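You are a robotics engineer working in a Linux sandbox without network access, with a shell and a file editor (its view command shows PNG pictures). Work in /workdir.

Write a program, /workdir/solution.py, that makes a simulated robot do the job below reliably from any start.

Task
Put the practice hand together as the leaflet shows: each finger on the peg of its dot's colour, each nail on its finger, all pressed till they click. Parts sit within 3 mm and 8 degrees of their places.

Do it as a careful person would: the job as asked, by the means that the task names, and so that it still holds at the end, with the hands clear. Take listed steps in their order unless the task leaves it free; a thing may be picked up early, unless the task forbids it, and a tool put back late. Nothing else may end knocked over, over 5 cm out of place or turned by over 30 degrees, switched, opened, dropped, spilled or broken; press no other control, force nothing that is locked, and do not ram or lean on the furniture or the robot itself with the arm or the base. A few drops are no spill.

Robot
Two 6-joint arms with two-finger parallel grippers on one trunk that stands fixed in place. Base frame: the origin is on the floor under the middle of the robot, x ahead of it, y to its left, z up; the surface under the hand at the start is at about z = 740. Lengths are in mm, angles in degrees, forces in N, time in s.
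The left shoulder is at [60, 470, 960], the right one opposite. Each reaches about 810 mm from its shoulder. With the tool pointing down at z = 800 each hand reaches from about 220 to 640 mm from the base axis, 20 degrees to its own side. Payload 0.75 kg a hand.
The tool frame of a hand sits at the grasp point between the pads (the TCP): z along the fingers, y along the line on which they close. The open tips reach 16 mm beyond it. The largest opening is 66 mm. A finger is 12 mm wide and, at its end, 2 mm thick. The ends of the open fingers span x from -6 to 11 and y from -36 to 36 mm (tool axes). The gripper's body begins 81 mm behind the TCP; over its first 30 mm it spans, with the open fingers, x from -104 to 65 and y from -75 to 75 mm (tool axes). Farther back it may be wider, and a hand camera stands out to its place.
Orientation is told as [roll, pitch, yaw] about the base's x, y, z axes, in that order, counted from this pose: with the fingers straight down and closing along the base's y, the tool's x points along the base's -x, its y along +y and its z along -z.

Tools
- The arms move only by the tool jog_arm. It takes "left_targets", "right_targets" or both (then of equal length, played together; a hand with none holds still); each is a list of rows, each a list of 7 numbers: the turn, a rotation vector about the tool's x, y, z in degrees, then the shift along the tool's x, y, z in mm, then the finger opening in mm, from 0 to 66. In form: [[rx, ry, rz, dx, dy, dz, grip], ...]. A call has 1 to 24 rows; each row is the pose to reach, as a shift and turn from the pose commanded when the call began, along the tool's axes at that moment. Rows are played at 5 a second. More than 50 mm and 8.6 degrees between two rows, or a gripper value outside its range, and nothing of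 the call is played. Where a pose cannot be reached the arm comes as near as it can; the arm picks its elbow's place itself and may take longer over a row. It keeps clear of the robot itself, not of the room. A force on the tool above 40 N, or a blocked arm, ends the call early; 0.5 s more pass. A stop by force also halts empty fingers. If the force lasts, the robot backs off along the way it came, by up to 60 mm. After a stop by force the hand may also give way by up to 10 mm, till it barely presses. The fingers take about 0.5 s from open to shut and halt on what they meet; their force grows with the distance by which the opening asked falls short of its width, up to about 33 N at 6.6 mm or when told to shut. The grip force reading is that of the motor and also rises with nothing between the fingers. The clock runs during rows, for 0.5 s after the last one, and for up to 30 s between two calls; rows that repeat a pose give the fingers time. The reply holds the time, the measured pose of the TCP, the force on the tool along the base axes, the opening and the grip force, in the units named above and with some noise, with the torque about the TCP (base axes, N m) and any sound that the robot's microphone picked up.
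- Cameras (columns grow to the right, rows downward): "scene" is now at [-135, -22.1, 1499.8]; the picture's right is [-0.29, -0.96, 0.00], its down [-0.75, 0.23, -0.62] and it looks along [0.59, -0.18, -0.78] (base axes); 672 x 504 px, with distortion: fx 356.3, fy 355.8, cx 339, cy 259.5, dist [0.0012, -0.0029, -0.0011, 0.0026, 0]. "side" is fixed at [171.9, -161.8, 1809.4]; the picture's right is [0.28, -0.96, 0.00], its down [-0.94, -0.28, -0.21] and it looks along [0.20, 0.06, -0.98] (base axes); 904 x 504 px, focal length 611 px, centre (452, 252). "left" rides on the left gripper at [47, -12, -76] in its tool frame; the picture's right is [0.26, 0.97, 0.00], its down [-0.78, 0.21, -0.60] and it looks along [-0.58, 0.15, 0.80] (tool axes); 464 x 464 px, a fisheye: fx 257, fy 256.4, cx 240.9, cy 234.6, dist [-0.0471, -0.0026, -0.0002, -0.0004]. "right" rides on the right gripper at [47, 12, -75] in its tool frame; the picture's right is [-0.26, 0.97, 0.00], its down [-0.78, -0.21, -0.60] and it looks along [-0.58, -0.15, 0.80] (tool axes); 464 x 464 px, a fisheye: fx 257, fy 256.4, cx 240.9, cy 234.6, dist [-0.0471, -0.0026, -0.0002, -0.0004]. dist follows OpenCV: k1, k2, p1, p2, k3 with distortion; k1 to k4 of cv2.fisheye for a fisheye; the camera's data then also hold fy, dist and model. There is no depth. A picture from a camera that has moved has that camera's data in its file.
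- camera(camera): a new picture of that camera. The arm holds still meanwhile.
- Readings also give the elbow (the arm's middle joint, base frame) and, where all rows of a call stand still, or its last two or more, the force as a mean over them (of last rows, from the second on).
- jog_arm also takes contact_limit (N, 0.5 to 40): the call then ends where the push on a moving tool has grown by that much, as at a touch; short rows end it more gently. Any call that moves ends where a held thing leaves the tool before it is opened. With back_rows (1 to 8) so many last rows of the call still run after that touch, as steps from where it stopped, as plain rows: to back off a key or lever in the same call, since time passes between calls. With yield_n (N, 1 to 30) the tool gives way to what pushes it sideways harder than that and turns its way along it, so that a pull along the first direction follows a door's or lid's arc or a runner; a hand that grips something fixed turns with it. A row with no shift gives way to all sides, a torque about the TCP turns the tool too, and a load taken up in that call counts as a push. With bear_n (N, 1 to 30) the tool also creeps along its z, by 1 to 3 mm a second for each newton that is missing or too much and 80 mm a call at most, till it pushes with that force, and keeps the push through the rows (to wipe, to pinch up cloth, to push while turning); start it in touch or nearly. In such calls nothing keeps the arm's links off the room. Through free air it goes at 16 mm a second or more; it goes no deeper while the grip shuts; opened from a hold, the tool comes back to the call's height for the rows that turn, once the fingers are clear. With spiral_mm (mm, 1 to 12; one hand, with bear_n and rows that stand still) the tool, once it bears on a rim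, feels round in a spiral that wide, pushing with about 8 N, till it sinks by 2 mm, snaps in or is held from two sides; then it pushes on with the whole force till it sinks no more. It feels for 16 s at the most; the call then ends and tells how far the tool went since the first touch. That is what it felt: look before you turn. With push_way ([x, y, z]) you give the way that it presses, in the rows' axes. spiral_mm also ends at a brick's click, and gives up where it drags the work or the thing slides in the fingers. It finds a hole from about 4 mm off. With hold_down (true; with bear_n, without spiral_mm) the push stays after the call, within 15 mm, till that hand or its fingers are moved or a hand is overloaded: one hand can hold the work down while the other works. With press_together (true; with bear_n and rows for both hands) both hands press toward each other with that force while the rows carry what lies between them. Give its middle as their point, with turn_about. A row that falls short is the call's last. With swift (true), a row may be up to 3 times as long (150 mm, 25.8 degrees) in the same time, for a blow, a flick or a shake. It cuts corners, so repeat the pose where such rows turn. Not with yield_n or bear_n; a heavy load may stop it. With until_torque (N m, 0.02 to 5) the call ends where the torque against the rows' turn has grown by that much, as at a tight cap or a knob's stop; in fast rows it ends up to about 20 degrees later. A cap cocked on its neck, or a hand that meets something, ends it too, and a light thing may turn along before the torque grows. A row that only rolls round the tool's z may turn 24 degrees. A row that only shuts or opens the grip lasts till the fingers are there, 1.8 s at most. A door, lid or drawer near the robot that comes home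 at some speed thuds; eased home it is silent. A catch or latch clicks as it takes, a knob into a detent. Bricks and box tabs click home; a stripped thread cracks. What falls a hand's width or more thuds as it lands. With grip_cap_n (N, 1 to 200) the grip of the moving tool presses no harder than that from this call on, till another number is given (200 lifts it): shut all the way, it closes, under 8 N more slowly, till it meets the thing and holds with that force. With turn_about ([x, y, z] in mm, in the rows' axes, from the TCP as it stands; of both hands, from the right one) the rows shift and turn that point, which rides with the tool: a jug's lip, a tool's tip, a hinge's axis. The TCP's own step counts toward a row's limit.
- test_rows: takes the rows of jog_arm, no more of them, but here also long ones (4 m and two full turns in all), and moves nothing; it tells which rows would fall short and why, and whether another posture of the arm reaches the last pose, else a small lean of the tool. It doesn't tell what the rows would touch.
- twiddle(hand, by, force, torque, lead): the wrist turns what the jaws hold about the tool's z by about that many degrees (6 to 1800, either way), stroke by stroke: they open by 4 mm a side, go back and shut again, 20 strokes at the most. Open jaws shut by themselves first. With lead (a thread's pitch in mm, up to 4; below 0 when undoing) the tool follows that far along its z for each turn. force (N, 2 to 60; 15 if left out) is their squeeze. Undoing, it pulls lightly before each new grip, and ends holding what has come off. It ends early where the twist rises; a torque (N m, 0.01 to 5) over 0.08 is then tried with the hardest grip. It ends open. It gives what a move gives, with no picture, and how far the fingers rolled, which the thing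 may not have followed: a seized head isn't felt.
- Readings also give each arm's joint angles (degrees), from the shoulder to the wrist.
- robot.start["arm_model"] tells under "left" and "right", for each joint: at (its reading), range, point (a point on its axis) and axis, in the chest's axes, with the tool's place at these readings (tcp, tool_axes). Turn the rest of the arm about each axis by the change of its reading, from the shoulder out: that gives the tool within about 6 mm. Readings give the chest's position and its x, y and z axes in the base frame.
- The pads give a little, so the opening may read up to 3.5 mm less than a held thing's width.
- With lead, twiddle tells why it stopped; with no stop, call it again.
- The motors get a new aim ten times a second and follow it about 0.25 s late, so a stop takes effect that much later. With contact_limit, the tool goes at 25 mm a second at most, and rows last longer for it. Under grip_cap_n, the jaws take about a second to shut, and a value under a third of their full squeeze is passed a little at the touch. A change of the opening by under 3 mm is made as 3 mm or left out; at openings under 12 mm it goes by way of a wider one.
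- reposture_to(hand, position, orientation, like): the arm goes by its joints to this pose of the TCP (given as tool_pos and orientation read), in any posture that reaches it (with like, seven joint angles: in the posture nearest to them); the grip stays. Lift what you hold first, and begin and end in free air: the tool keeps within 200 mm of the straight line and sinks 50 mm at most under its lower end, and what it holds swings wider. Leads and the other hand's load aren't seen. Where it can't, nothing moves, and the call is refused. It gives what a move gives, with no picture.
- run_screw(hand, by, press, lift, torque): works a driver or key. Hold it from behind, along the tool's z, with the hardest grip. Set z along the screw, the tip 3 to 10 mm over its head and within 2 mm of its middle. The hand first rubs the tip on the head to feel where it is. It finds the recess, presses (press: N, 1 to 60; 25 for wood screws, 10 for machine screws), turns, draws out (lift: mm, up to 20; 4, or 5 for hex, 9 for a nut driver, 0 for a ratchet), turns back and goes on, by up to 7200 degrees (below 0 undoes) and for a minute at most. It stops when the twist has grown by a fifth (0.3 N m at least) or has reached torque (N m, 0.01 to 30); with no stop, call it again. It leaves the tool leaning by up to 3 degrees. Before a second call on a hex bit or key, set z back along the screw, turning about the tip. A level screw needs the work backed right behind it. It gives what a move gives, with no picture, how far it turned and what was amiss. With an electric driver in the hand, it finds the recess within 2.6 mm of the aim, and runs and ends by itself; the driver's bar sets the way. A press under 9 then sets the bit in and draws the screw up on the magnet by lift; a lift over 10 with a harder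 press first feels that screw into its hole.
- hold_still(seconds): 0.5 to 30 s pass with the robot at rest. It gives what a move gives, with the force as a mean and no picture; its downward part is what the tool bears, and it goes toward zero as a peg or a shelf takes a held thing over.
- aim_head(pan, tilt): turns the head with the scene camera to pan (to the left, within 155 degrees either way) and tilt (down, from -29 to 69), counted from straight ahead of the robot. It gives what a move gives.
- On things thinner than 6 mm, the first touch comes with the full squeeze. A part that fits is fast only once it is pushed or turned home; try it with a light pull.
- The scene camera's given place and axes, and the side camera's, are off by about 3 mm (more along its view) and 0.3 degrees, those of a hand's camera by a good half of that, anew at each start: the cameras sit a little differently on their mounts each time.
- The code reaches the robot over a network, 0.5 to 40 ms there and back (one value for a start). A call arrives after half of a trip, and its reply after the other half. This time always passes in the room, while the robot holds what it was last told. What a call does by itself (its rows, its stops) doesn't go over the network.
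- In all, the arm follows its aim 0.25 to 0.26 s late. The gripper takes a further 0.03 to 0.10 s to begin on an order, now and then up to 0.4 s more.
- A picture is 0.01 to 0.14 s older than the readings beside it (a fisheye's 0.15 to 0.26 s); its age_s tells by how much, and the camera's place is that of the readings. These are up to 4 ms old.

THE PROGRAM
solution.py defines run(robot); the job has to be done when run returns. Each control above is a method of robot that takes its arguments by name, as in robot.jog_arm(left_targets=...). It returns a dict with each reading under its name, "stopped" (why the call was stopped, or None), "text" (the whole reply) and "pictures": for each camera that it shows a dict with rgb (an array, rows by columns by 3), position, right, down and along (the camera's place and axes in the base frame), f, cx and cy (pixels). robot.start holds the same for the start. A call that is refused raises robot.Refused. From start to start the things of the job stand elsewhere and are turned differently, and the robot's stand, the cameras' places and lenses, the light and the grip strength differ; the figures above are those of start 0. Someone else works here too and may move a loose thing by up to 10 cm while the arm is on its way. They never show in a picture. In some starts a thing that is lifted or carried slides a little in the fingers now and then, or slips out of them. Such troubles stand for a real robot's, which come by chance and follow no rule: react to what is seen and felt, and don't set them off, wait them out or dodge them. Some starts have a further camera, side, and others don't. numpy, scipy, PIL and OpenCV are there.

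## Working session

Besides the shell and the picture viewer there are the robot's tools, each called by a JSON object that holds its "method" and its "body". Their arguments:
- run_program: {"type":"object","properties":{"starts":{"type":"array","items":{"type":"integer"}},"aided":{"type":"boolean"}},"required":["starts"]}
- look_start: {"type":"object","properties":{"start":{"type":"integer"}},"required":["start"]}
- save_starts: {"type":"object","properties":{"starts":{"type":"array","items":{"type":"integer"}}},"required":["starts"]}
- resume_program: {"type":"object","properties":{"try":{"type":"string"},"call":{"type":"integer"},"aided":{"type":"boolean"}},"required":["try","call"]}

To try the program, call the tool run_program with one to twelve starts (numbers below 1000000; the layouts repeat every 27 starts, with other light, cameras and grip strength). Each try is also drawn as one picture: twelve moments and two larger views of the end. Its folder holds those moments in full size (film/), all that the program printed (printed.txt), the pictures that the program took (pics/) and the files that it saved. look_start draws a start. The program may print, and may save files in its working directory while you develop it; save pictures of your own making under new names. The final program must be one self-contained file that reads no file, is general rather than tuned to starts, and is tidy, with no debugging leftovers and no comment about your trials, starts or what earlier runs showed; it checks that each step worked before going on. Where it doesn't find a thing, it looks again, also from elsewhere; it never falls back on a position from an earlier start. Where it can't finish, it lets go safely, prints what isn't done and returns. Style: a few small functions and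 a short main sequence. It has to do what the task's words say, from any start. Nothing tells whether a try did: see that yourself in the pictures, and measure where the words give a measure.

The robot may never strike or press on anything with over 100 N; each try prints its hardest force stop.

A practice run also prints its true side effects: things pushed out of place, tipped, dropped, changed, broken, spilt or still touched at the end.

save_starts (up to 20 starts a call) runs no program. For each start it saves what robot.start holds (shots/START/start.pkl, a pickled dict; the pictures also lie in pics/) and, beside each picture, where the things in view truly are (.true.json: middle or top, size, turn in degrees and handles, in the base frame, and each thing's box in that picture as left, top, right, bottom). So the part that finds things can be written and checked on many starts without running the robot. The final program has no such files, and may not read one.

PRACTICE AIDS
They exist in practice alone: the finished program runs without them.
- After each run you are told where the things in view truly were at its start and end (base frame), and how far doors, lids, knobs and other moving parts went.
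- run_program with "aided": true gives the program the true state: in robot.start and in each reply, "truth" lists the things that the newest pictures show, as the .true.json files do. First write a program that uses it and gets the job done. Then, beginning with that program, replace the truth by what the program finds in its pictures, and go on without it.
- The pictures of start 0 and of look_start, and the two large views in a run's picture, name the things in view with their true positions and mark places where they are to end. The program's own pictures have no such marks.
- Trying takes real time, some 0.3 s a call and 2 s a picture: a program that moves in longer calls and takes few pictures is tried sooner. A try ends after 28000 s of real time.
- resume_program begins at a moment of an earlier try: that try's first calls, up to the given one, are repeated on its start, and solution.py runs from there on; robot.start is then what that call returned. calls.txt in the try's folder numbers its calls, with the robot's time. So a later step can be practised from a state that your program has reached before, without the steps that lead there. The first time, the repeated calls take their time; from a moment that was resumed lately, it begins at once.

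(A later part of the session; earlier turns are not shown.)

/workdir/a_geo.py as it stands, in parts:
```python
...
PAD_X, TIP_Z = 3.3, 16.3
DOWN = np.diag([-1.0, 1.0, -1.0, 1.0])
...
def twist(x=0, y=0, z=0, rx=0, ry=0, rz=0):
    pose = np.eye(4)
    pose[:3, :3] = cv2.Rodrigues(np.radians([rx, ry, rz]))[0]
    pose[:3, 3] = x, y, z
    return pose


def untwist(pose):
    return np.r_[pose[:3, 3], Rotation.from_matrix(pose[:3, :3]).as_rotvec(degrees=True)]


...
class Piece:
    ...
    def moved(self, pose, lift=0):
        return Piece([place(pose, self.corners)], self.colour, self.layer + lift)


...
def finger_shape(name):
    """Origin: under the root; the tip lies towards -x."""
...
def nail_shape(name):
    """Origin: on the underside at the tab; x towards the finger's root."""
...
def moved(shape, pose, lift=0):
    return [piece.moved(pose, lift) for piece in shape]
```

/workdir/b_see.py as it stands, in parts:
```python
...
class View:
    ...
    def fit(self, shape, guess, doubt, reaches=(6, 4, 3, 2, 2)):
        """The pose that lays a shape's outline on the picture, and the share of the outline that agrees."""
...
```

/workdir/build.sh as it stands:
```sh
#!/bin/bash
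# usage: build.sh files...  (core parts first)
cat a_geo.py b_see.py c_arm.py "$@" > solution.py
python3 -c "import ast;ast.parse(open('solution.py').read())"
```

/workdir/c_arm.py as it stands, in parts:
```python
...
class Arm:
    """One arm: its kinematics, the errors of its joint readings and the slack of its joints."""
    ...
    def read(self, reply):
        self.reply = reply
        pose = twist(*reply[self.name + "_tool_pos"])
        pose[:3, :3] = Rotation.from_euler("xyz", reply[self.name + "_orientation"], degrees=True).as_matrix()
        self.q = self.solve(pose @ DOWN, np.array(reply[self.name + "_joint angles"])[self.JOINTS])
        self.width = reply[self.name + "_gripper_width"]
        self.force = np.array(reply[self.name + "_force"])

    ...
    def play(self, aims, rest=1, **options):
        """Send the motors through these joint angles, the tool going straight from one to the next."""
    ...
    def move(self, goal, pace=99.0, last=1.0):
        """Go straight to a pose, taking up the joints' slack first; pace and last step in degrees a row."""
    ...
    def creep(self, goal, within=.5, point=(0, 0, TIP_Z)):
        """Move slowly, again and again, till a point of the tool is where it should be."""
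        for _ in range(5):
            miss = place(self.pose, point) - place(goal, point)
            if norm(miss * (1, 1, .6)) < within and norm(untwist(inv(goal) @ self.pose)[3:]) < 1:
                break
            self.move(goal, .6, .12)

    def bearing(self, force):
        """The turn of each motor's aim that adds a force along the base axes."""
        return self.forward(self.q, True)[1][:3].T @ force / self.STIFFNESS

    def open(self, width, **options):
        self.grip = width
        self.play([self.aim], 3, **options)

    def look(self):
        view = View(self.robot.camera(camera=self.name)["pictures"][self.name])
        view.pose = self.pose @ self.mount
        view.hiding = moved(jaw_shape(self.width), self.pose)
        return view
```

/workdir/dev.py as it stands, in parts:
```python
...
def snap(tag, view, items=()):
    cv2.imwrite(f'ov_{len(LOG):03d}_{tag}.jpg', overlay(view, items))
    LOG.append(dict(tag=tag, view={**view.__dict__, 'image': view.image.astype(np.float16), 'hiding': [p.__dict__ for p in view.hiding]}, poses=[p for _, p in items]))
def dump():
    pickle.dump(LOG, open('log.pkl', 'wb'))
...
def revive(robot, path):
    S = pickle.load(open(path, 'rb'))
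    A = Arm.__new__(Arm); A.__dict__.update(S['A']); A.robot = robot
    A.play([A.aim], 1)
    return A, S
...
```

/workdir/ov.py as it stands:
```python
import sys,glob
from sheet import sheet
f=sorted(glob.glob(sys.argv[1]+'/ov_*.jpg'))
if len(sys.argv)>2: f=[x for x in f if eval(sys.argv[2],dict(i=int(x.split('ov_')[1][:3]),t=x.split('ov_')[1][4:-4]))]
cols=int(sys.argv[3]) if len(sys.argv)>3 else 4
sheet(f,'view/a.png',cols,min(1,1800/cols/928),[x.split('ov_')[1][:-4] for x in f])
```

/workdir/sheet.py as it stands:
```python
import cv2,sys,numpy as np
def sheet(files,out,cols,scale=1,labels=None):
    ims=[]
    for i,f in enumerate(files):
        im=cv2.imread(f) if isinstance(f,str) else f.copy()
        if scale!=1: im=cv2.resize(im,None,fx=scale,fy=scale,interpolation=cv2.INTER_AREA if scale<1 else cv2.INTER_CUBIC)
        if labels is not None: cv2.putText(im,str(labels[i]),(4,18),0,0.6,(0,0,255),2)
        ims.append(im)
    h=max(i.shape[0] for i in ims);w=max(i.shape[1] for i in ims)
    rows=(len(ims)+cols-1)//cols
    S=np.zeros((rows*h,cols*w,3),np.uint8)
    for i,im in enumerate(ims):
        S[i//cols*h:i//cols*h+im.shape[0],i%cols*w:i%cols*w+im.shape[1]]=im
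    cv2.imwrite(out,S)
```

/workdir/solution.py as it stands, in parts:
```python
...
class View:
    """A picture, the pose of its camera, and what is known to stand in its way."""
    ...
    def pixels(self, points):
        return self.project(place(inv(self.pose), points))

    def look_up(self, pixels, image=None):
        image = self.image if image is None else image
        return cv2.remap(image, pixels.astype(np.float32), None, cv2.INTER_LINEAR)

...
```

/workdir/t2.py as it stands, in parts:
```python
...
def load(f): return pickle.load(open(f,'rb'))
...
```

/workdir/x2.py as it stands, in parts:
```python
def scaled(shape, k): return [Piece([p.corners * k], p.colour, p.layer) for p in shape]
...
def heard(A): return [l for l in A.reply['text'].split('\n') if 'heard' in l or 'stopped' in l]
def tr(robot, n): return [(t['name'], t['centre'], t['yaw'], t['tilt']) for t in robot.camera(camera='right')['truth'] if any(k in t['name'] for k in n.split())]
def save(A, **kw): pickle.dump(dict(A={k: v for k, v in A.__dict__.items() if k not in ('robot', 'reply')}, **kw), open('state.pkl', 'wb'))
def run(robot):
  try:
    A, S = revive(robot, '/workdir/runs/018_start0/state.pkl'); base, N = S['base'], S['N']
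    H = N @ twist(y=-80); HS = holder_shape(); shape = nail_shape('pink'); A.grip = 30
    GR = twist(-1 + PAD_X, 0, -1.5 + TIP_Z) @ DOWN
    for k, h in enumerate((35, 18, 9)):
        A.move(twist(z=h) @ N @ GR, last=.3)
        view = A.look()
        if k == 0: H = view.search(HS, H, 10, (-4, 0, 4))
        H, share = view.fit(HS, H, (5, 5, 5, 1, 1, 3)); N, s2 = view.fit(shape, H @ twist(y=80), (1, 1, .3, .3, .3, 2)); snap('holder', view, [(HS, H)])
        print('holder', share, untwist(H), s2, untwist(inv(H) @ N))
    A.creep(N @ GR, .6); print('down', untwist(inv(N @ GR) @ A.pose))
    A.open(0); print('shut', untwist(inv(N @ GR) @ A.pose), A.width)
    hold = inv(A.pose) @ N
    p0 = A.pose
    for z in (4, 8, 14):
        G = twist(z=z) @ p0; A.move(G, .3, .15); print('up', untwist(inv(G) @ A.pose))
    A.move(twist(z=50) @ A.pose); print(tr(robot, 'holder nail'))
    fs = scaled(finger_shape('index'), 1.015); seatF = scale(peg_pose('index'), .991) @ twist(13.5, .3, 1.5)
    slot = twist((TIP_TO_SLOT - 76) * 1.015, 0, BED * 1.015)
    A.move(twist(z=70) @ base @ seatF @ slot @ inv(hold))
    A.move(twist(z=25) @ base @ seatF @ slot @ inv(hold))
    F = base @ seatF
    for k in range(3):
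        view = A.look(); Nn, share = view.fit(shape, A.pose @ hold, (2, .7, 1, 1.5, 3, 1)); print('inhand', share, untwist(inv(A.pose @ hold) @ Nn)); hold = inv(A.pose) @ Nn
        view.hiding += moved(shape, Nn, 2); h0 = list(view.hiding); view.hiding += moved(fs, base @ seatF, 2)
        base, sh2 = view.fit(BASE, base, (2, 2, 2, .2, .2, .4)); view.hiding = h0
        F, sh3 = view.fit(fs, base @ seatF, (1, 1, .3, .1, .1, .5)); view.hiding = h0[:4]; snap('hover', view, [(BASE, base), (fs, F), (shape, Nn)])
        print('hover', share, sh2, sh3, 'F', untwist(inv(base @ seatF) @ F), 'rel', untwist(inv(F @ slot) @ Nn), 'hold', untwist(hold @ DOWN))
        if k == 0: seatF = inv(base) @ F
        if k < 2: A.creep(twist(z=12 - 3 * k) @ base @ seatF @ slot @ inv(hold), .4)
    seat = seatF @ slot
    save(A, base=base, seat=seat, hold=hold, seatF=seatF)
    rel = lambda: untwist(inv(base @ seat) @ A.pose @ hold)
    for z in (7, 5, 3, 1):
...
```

```bash
cd /workdir; d=$(ls -d runs/* | tail -1); head -12 $d/printed.txt | cut -c1-400; tail -22 $d/calls.txt | tr '\n' ';'; python3 ov.py $d 'i>0' 3
```

```text
holder 0.9047619047619048 [ 426.28 -484.77  768.93   -0.22   -0.19  -21.3 ] 1.0 [-0.06 80.01  0.03 -0.   -0.    0.14]
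holder 0.9226361031518625 [ 426.52 -484.7   768.99   -0.33   -0.18  -21.23] 1.0 [-0.15 80.03  0.05 -0.   -0.01  0.17]
holder 0.9171428571428571 [ 426.36 -484.47  768.87   -0.29   -0.17  -21.25] 1.0 [-0.13 80.02  0.05  0.   -0.02  0.07]
down [-0.3   0.39  0.01 -0.07 -0.04 -0.08]
shut [-0.87  0.28 -0.17 -0.08 -0.24 -0.08] 14.8
up [-0.14  0.2  -0.1  -0.01  0.   -0.01]
up [-0.06  0.72 -0.49 -0.13 -0.18 -0.02]
up [-1.12  1.06 -1.17 -0.16 -0.38 -0.43]
[('red false nail', [410.0, -522.0, 768.0], -54.0, 0), ('pink false nail', [455.0, -411.0, 833.0], -92.0, 1), ('white false nail', [423.0, -486.0, 768.0], -108.0, 0), ('purple false nail', [394.0, -559.0, 768.0], -124.0, 0), ('teal false nail', [440.0, -448.0, 768.0], -140.0, 0), ('nail holder', [429.0, -488.0, 755.0], -112.0, 0)]
inhand 0.8055555555555556 [ 0.39 -0.05  0.16 -0.03 -0.36 -0.11]
hover 0.8055555555555556 0.9656652360515021 0.8947368421052632 F [ 0.88 -0.23  0.21  0.    0.01 -0.32] rel [ 2.65 -1.06 25.38 -0.26 -0.69  0.31] hold [ 2.85 -0.35 14.8   0.11 -0.12  0.18]
inhand 0.972972972972973 [-0.04 -0.06  0.11 -0.02 -0.98 -0.32]
78 132.8 s jog_arm;79 134.5 s jog_arm;80 136.5 s jog_arm;81 136.5 s camera;82 139.1 s jog_arm;83 141.1 s jog_arm;84 142.8 s jog_arm;85 144.6 s jog_arm;86 146.3 s jog_arm;87 146.3 s camera;88 148.4 s jog_arm;89 150.3 s jog_arm;90 152.5 s jog_arm;91 154.0 s jog_arm;92 155.3 s jog_arm;93 156.7 s jog_arm;94 158.0 s jog_arm;95 159.3 s jog_arm;96 160.7 s jog_arm;97 162.0 s jog_arm;98 162.1 s camera;99 162.1 s camera;
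```

View /workdir/view/a.png

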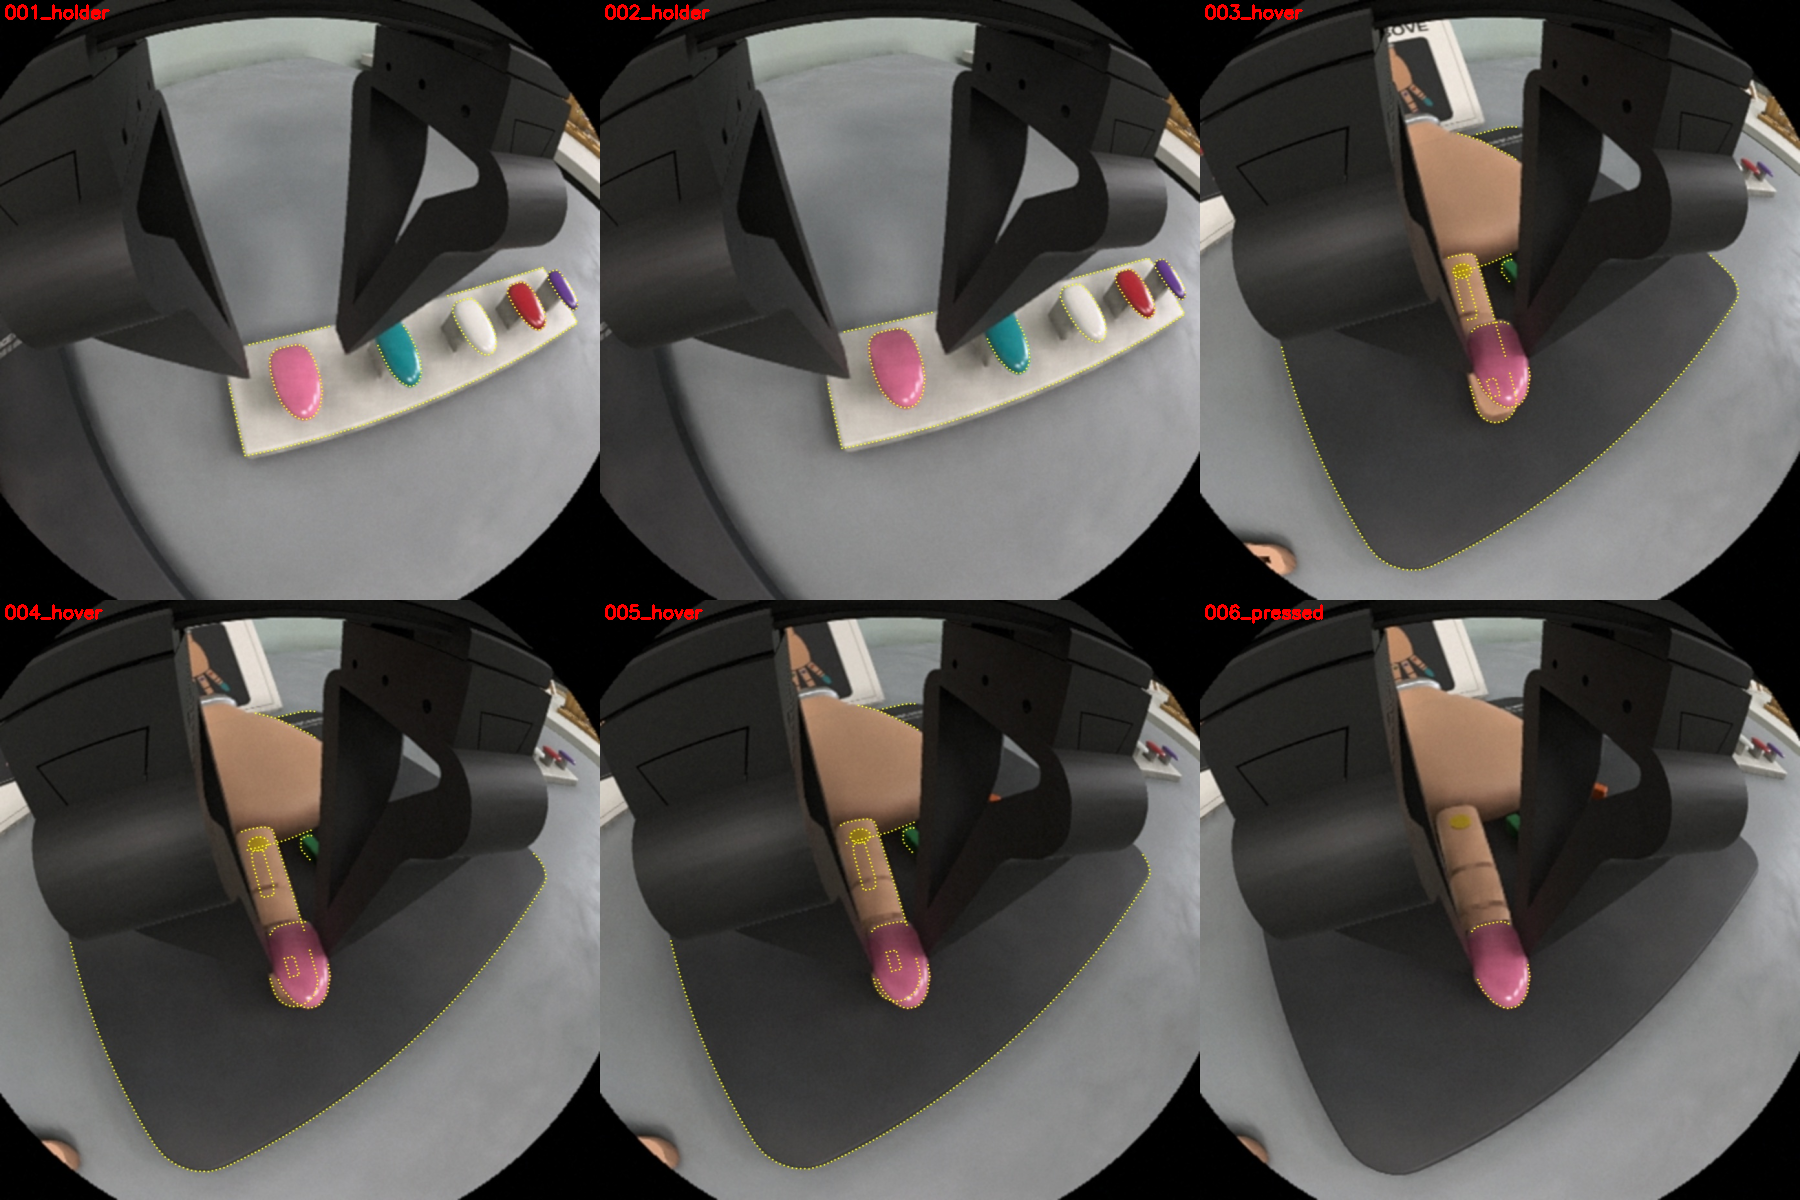

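```bash
cd /workdir; python3 - <<'E'
s=open('x2.py').read()
s=s[:s.index('def run(')]+'''def run(robot):
  try:
    A, S = revive(robot, '/workdir/runs/019_start0/state.pkl') if 0 else (None, pickle.load(open('/workdir/runs/019_start0/state.pkl', 'rb')))
    A = Arm.__new__(Arm); A.__dict__.update(S['A']); A.robot = robot
    base, seat, hold, seatF = S['base'], S['seat'], S['hold'], S['seatF']
    shape = nail_shape('pink'); fs = scaled(finger_shape('index'), 1.015)
    rel = lambda: untwist(inv(base @ seat) @ A.pose @ hold)
    for z in (5, 3, 1):
        A.move(twist(z=z) @ base @ seat @ inv(hold), .3, .15); print('in', z, rel(), A.force, heard(A))
    A.open(21); print(rel(), heard(A))
    A.move(twist(z=12) @ A.pose, .5, .3)
    def see():
        view = A.look(); h0 = list(view.hiding); view.hiding += moved(shape, base @ seat, 2)
        F, s1 = view.fit(fs, base @ seatF, (2, 2, 2, .1, .1, .5)); view.hiding = h0
        N, s2 = view.fit(shape, F @ inv(seatF) @ seat, (2, 2, 1, 2, 2, 3)); snap('see', view, [(shape, N)]); print('see', s1, s2, untwist(inv(F @ inv(seatF) @ seat) @ N), tr(robot, 'pink index'))
    see()
    A.open(0)
    P = base @ seat @ twist(PAD_X - 1, 0, 4 + TIP_Z) @ DOWN
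    A.creep(twist(z=2) @ P, .8); A.move(P, .3, .15)
    a0 = A.aim
    for f in (4, 8, 12, 16, 20, 24, 30):
        A.play([a0 + A.bearing((0, 0, 2 - f)), a0 + A.bearing((0, 0, -f))], 2); print(f, untwist(inv(P) @ A.pose), A.force, heard(A))
        if heard(A): break
    A.move(twist(z=12) @ A.pose, .5, .3); A.open(21); see()
  finally:
    dump()
'''
open('x4.py','w').write(s)
E
./build.sh dev.py x4.py
```

```text
(no output)
```

{"method": "resume_program", "body": {"try": "runs/019_start0", "call": 87, "aided": true}}

```text
start 0: the program ran to its end; ended at 178 s after 21 calls; force stops 0; side effects: none; picture: runs/020_start0/film.png
truly, at the start (base frame, mm): practice thumb middle [382.0, 206.0, 748.0], turned -125.0 degrees; red false nail middle [409.0, -522.0, 768.0], turned -54.0 degrees; practice index finger middle [270.0, 56.0, 748.0], turned -163.0 degrees; pink false nail middle [454.0, -412.0, 768.0], turned -92.0 degrees; practice middle finger middle [381.0, 16.0, 748.0], turned -10.0 degrees; white false nail middle [423.0, -486.0, 768.0], turned -108.0 degrees; practice ring finger middle [505.0, 28.0, 748.0], turned 61.0 degrees; purple false nail middle [393.0, -559.0, 768.0], turned -124.0 degrees; practice little finger middle [536.0, 139.0, 748.0], turned 41.0 degrees; teal false nail middle [439.0, -448.0, 768.0], turned -140.0 degrees; practice hand base middle [470.0, -200.0, 766.0], turned -90.0 degrees; practice hand leaflet middle [727.0, -102.0, 873.0], turned -89.0 degrees
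truly, at the end (base frame, mm): practice thumb middle [382.0, 206.0, 748.0], turned -125.0 degrees; red false nail middle [410.0, -522.0, 768.0], turned -54.0 degrees; practice index finger middle [419.0, -163.0, 762.0], turned -90.0 degrees; pink false nail middle [387.0, -152.0, 764.0], turned -90.0 degrees; practice middle finger middle [381.0, 16.0, 748.0], turned -10.0 degrees; white false nail middle [423.0, -486.0, 768.0], turned -108.0 degrees; practice ring finger middle [505.0, 28.0, 748.0], turned 61.0 degrees; purple false nail middle [394.0, -559.0, 768.0], turned -124.0 degrees; practice little finger middle [536.0, 139.0, 748.0], turned 41.0 degrees; teal false nail middle [440.0, -448.0, 768.0], turned -140.0 degrees; practice hand base middle [470.0, -200.0, 766.0], turned -90.0 degrees; practice hand leaflet middle [727.0, -102.0, 873.0], turned -89.0 degrees; nail holder middle [429.0, -488.0, 755.0], turned -112.0 degrees
in 5 [ 0.14 -1.77  5.76 -0.24 -0.02  0.24] [-2.2 -2.4  4.7] []
in 3 [ 0.48  0.39  2.12 -0.05 -0.12 -0.37] [-1.9 -1.8  3. ] []
in 1 [ 0.51 -0.04  0.55  0.25  0.1  -0.07] [-0.4 -0.9  1. ] []
[0.51 0.03 0.53 0.26 0.01 0.13] []
see 0.9324324324324325 1.0 [ 0.8  -0.13  0.14 -0.22  0.79 -1.01] [('practice index finger', [419.0, -163.0, 762.0], -90.0, 0), ('pink false nail', [387.0, -152.0, 765.0], -91.0, 0)]
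4 [ 0.03  0.86  0.25 -0.23  0.03  0.05] [-1.8 -2.8  8.5] []
8 [-0.04  0.98  0.56 -0.33  0.04  0.05] [-1.5 -1.8 14.8] []
12 [ 0.22  0.79  1.34 -0.12  0.23  0.05] [-2.1 -2.8 15.3] ['heard: snap']
see 0.8970588235294118 1.0 [ 0.56 -0.05 -0.2   0.01  1.   -0.21] [('practice index finger', [419.0, -163.0, 762.0], -90.0, 0), ('pink false nail', [387.0, -152.0, 764.0], -90.0, 0)]
```

```bash
cd /workdir; cat > x5.py <<'E'
def run(robot):
    arms = [Arm(robot, n) for n in ('right', 'left')]; out = {}
    for A in arms:
        A.move(twist(340, A.shoulder[1] * 1.15, 960, ry=-35) @ DOWN)
    robot.aim_head(pan=-15, tilt=52)
    r = robot.camera(camera='scene'); out['scene'] = r['pictures']['scene']; out['truth'] = {t['name']: t for t in r['truth'] + robot.start['truth']}
    for A in arms:
        r = robot.camera(camera=A.name); out[A.name] = r['pictures'][A.name]; out[A.name + '_pose'] = A.pose; out['truth'].update({t['name']: t for t in r['truth']})
    pickle.dump(out, open('log.pkl', 'wb'))
E
./build.sh dev.py x5.py
```

```text
(no output)
```

{"method": "run_program", "body": {"starts": [30,31,32,33,34,35], "aided": true}}

```text
start 30: the program ran to its end; ended at 17 s after 8 calls; force stops 0; side effects: none; picture: runs/021_start30/film.png
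truly, at the start (base frame, mm): practice thumb middle [520.0, -171.0, 748.0], turned -174.0 degrees; red false nail middle [495.0, -726.0, 768.0], turned -27.0 degrees; practice index finger middle [579.0, 144.0, 748.0], turned 145.0 degrees; pink false nail middle [484.0, -607.0, 768.0], turned -65.0 degrees; practice middle finger middle [356.0, 58.0, 748.0], turned -153.0 degrees; white false nail middle [491.0, -687.0, 768.0], turned -81.0 degrees; practice ring finger middle [403.0, -65.0, 748.0], turned 79.0 degrees; purple false nail middle [498.0, -766.0, 768.0], turned -97.0 degrees; practice little finger middle [559.0, -51.0, 748.0], turned 120.0 degrees; teal false nail middle [488.0, -646.0, 768.0], turned -113.0 degrees; practice hand base middle [470.0, -350.0, 766.0], turned -90.0 degrees
truly, at the end (base frame, mm): practice thumb middle [520.0, -171.0, 748.0], turned -174.0 degrees; red false nail middle [495.0, -726.0, 768.0], turned -27.0 degrees; practice index finger middle [579.0, 144.0, 748.0], turned 145.0 degrees; pink false nail middle [484.0, -607.0, 768.0], turned -65.0 degrees; practice middle finger middle [356.0, 58.0, 748.0], turned -153.0 degrees; white false nail middle [491.0, -687.0, 768.0], turned -81.0 degrees; practice ring finger middle [403.0, -65.0, 748.0], turned 79.0 degrees; purple false nail middle [498.0, -766.0, 768.0], turned -97.0 degrees; practice little finger middle [559.0, -51.0, 748.0], turned 120.0 degrees; teal false nail middle [488.0, -646.0, 768.0], turned -113.0 degrees; nail holder middle [496.0, -686.0, 755.0], turned -85.0 degrees; practice hand base middle [470.0, -350.0, 766.0], turned -90.0 degrees; practice hand leaflet middle [772.0, -462.0, 873.0], turned -101.0 degrees

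start 31: the program ran to its end; ended at 17 s after 8 calls; force stops 0; side effects: none; picture: runs/021_start31/film.png
truly, at the start (base frame, mm): practice thumb middle [284.0, 144.0, 748.0], turned 180.0 degrees; red false nail middle [282.0, -490.0, 768.0], turned -39.0 degrees; practice index finger middle [477.0, 283.0, 748.0], turned -57.0 degrees; pink false nail middle [295.0, -372.0, 768.0], turned -77.0 degrees; practice middle finger middle [235.0, -100.0, 748.0], turned -153.0 degrees; white false nail middle [285.0, -451.0, 768.0], turned -93.0 degrees; practice ring finger middle [422.0, 98.0, 748.0], turned 115.0 degrees; purple false nail middle [276.0, -529.0, 768.0], turned -109.0 degrees; practice little finger middle [435.0, -21.0, 748.0], turned 99.0 degrees; teal false nail middle [291.0, -410.0, 768.0], turned -125.0 degrees; practice hand base middle [420.0, -200.0, 766.0], turned -90.0 degrees; nail holder middle [291.0, -451.0, 755.0], turned -97.0 degrees; practice hand leaflet middle [696.0, -95.0, 873.0], turned -100.0 degrees
truly, at the end (base frame, mm): practice thumb middle [284.0, 144.0, 748.0], turned 180.0 degrees; red false nail middle [282.0, -490.0, 768.0], turned -39.0 degrees; practice index finger middle [477.0, 283.0, 748.0], turned -57.0 degrees; pink false nail middle [295.0, -372.0, 768.0], turned -77.0 degrees; practice middle finger middle [235.0, -100.0, 748.0], turned -153.0 degrees; white false nail middle [285.0, -451.0, 768.0], turned -93.0 degrees; practice ring finger middle [422.0, 98.0, 748.0], turned 115.0 degrees; purple false nail middle [276.0, -529.0, 768.0], turned -109.0 degrees; practice little finger middle [435.0, -21.0, 748.0], turned 99.0 degrees; teal false nail middle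 [291.0, -410.0, 768.0], turned -125.0 degrees; nail holder middle [291.0, -451.0, 755.0], turned -97.0 degrees; practice hand base middle [420.0, -200.0, 766.0], turned -90.0 degrees

start 32: the program ran to its end; ended at 16 s after 8 calls; force stops 0; side effects: none; picture: runs/021_start32/film.png
truly, at the start (base frame, mm): practice thumb middle [621.0, -66.0, 748.0], turned -143.0 degrees; red false nail middle [474.0, -668.0, 768.0], turned -23.0 degrees; practice index finger middle [337.0, 158.0, 748.0], turned 89.0 degrees; pink false nail middle [454.0, -551.0, 768.0], turned -61.0 degrees; practice middle finger middle [516.0, -98.0, 748.0], turned 58.0 degrees; white false nail middle [466.0, -630.0, 768.0], turned -77.0 degrees; practice ring finger middle [378.0, 27.0, 748.0], turned -77.0 degrees; purple false nail middle [479.0, -708.0, 768.0], turned -93.0 degrees; practice little finger middle [295.0, -124.0, 748.0], turned 64.0 degrees; teal false nail middle [460.0, -590.0, 768.0], turned -109.0 degrees; practice hand base middle [470.0, -300.0, 766.0], turned -90.0 degrees; practice hand leaflet middle [798.0, -380.0, 873.0], turned -86.0 degrees; nail holder middle [472.0, -629.0, 755.0], turned -81.0 degrees
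truly, at the end (base frame, mm): practice thumb middle [621.0, -66.0, 748.0], turned -143.0 degrees; red false nail middle [474.0, -668.0, 768.0], turned -23.0 degrees; practice index finger middle [337.0, 158.0, 748.0], turned 89.0 degrees; pink false nail middle [454.0, -551.0, 768.0], turned -61.0 degrees; practice middle finger middle [516.0, -98.0, 748.0], turned 58.0 degrees; white false nail middle [466.0, -630.0, 768.0], turned -77.0 degrees; practice ring finger middle [378.0, 27.0, 748.0], turned -77.0 degrees; purple false nail middle [479.0, -708.0, 768.0], turned -93.0 degrees; practice little finger middle [295.0, -124.0, 748.0], turned 64.0 degrees; teal false nail middle [460.0, -590.0, 768.0], turned -109.0 degrees; nail holder middle [472.0, -629.0, 755.0], turned -81.0 degrees; practice hand base middle [470.0, -300.0, 766.0], turned -90.0 degrees

start 33: the program ran to its end; ended at 16 s after 8 calls; force stops 0; side effects: none; picture: runs/021_start33/film.png
truly, at the start (base frame, mm): practice thumb middle [409.0, 86.0, 748.0], turned -116.0 degrees; red false nail middle [316.0, -627.0, 768.0], turned -50.0 degrees; practice index finger middle [415.0, -93.0, 748.0], turned -70.0 degrees; pink false nail middle [352.0, -513.0, 768.0], turned -88.0 degrees; practice middle finger middle [595.0, -110.0, 748.0], turned -53.0 degrees; white false nail middle [327.0, -589.0, 768.0], turned -104.0 degrees; practice ring finger middle [515.0, -54.0, 748.0], turned -4.0 degrees; purple false nail middle [303.0, -664.0, 768.0], turned -120.0 degrees; practice little finger middle [263.0, -106.0, 748.0], turned -22.0 degrees; teal false nail middle [340.0, -550.0, 768.0], turned -136.0 degrees; practice hand base middle [470.0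, -300.0, 766.0], turned -90.0 degrees; nail holder middle [333.0, -590.0, 755.0], turned -108.0 degrees; practice hand leaflet middle [784.0, -293.0, 873.0], turned -96.0 degrees
truly, at the end (base frame, mm): practice thumb middle [409.0, 86.0, 748.0], turned -116.0 degrees; red false nail middle [316.0, -627.0, 768.0], turned -50.0 degrees; practice index finger middle [415.0, -93.0, 748.0], turned -70.0 degrees; pink false nail middle [352.0, -513.0, 768.0], turned -88.0 degrees; practice middle finger middle [595.0, -110.0, 748.0], turned -53.0 degrees; white false nail middle [327.0, -589.0, 768.0], turned -104.0 degrees; practice ring finger middle [515.0, -54.0, 748.0], turned -4.0 degrees; purple false nail middle [303.0, -664.0, 768.0], turned -120.0 degrees; practice little finger middle [263.0, -106.0, 748.0], turned -22.0 degrees; teal false nail middle [340.0, -550.0, 768.0], turned -136.0 degrees; nail holder middle [333.0, -590.0, 755.0], turned -108.0 degrees; practice hand base middle [470.0, -300.0, 766.0], turned -90.0 degrees

start 34: the program ran to its end; ended at 17 s after 8 calls; force stops 0; side effects: none; picture: runs/021_start34/film.png
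truly, at the start (base frame, mm): practice thumb middle [324.0, -13.0, 748.0], turned -26.0 degrees; red false nail middle [521.0, -546.0, 768.0], turned -1.0 degrees; practice index finger middle [301.0, 192.0, 748.0], turned 42.0 degrees; pink false nail middle [460.0, -444.0, 768.0], turned -39.0 degrees; practice middle finger middle [407.0, -12.0, 748.0], turned -8.0 degrees; white false nail middle [500.0, -513.0, 768.0], turned -55.0 degrees; practice ring finger middle [561.0, 157.0, 748.0], turned 49.0 degrees; purple false nail middle [540.0, -581.0, 768.0], turned -71.0 degrees; practice little finger middle [478.0, 271.0, 748.0], turned 152.0 degrees; teal false nail middle [480.0, -477.0, 768.0], turned -87.0 degrees; practice hand base middle [470.0, -200.0, 766.0], turned -90.0 degrees
truly, at the end (base frame, mm): practice thumb middle [324.0, -13.0, 748.0], turned -26.0 degrees; red false nail middle [521.0, -546.0, 768.0], turned -1.0 degrees; practice index finger middle [301.0, 192.0, 748.0], turned 42.0 degrees; pink false nail middle [460.0, -444.0, 768.0], turned -39.0 degrees; practice middle finger middle [407.0, -12.0, 748.0], turned -8.0 degrees; white false nail middle [500.0, -513.0, 768.0], turned -55.0 degrees; practice ring finger middle [561.0, 157.0, 748.0], turned 49.0 degrees; purple false nail middle [540.0, -581.0, 768.0], turned -71.0 degrees; practice little finger middle [478.0, 271.0, 748.0], turned 152.0 degrees; teal false nail middle [480.0, -477.0, 768.0], turned -87.0 degrees; nail holder middle [505.0, -509.0, 755.0], turned -59.0 degrees; practice hand base middle [470.0, -200.0, 766.0], turned -90.0 degrees

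start 35: the program ran to its end; ended at 17 s after 8 calls; force stops 0; side effects: none; picture: runs/021_start35/film.png
truly, at the start (base frame, mm): practice thumb middle [472.0, 9.0, 748.0], turned 18.0 degrees; red false nail middle [332.0, -543.0, 768.0], turned -69.0 degrees; practice index finger middle [350.0, 205.0, 748.0], turned -127.0 degrees; pink false nail middle [403.0, -447.0, 768.0], turned -107.0 degrees; practice middle finger middle [316.0, 6.0, 748.0], turned 106.0 degrees; white false nail middle [355.0, -511.0, 768.0], turned -123.0 degrees; practice ring finger middle [470.0, 158.0, 748.0], turned 132.0 degrees; purple false nail middle [308.0, -575.0, 768.0], turned -139.0 degrees; practice little finger middle [319.0, 80.0, 748.0], turned 115.0 degrees; teal false nail middle [380.0, -479.0, 768.0], turned -155.0 degrees; practice hand base middle [420.0, -200.0, 766.0], turned -90.0 degrees; practice hand leaflet middle [726.0, -163.0, 873.0], turned -92.0 degrees
truly, at the end (base frame, mm): practice thumb middle [472.0, 9.0, 748.0], turned 18.0 degrees; red false nail middle [332.0, -543.0, 768.0], turned -69.0 degrees; practice index finger middle [350.0, 205.0, 748.0], turned -127.0 degrees; pink false nail middle [403.0, -447.0, 768.0], turned -107.0 degrees; practice middle finger middle [316.0, 6.0, 748.0], turned 106.0 degrees; white false nail middle [355.0, -511.0, 768.0], turned -123.0 degrees; practice ring finger middle [470.0, 158.0, 748.0], turned 132.0 degrees; purple false nail middle [308.0, -575.0, 768.0], turned -139.0 degrees; practice little finger middle [319.0, 80.0, 748.0], turned 115.0 degrees; teal false nail middle [380.0, -479.0, 768.0], turned -155.0 degrees; nail holder middle [359.0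, -514.0, 755.0], turned -127.0 degrees; practice hand base middle [420.0, -200.0, 766.0], turned -90.0 degrees
```

```bash
cd /workdir; cat > t3.py <<'E'
import pickle,glob,sys,cv2
from sheet import sheet
ims=[]
for d in sorted(glob.glob('runs/021_*')):
    o=pickle.load(open(d+'/log.pkl','rb'))
    ims.append(cv2.hconcat([cv2.resize(o['left']['rgb'][::-1,::-1,::-1],(504,504)),o['scene']['rgb'][...,::-1].copy(),cv2.resize(o['right']['rgb'][::-1,::-1,::-1],(504,504))]))
sheet(ims,'view/a.png',2,.58)
E
python3 t3.py
```

```text
(no output)
```

View /workdir/view/a.png

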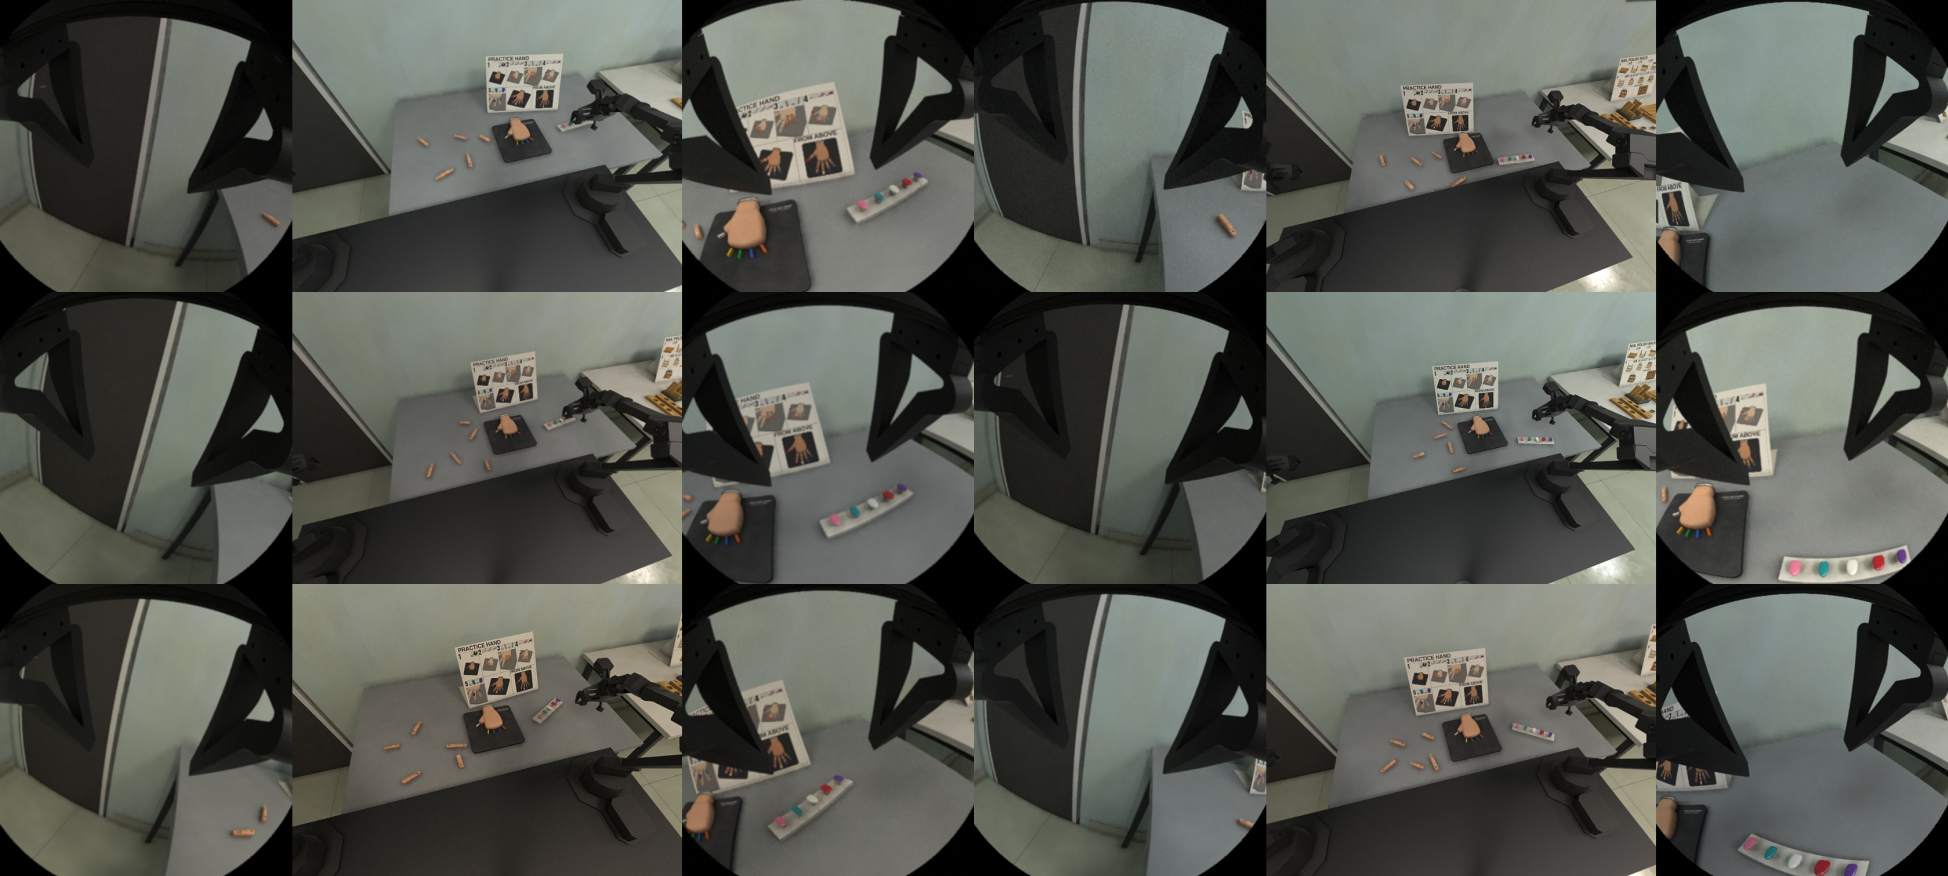

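```bash
cd /workdir; cat > t3.py <<'E'
from solution import *
import pickle,glob,sys
from sheet import sheet
ims=[]
xs=np.arange(1000,50,-2.);ys=np.arange(500,-1000,-2.)
for d in sorted(glob.glob('runs/021_*'))[:4]:
    o=pickle.load(open(d+'/log.pkl','rb'));v=View(o['scene'])
    X=np.stack([*np.meshgrid(xs,ys,indexing='ij'),np.full((len(xs),len(ys)),745.)],-1)
    im=np.clip(v.look_up(v.pixels(X))*1.3,0,255).astype(np.uint8)[...,::-1].copy()
    for x in range(100,1000,100): im[(1000-x)//2,::6]=(255,255,0);cv2.putText(im,str(x),(0,(1000-x)//2),0,.4,(0,255,255))
    for y in range(-900,500,100): im[::6,(500-y)//2]=(255,255,0);cv2.putText(im,str(y),((500-y)//2,10),0,.4,(0,255,255))
    print(o['truth'].get('practice hand leaflet'))
    ims.append(im)
sheet(ims,'view/a.png',2,1.2)
E
python3 t3.py
```

```text
{'name': 'practice hand leaflet', 'centre': [772.0, -462.0, 873.0], 'size': [420.0, 193.0, 265.0], 'yaw': -101.0, 'tilt': 0, 'foot_top_z': [740.0, 1005.0]}
{'name': 'practice hand leaflet', 'centre': [696.0, -95.0, 873.0], 'size': [420.0, 193.0, 265.0], 'yaw': -100.0, 'tilt': 0, 'foot_top_z': [740.0, 1005.0]}
{'name': 'practice hand leaflet', 'centre': [798.0, -380.0, 873.0], 'size': [420.0, 193.0, 265.0], 'yaw': -86.0, 'tilt': 0, 'foot_top_z': [740.0, 1005.0]}
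{'name': 'practice hand leaflet', 'centre': [784.0, -293.0, 873.0], 'size': [420.0, 193.0, 265.0], 'yaw': -96.0, 'tilt': 0, 'foot_top_z': [740.0, 1005.0]}
```

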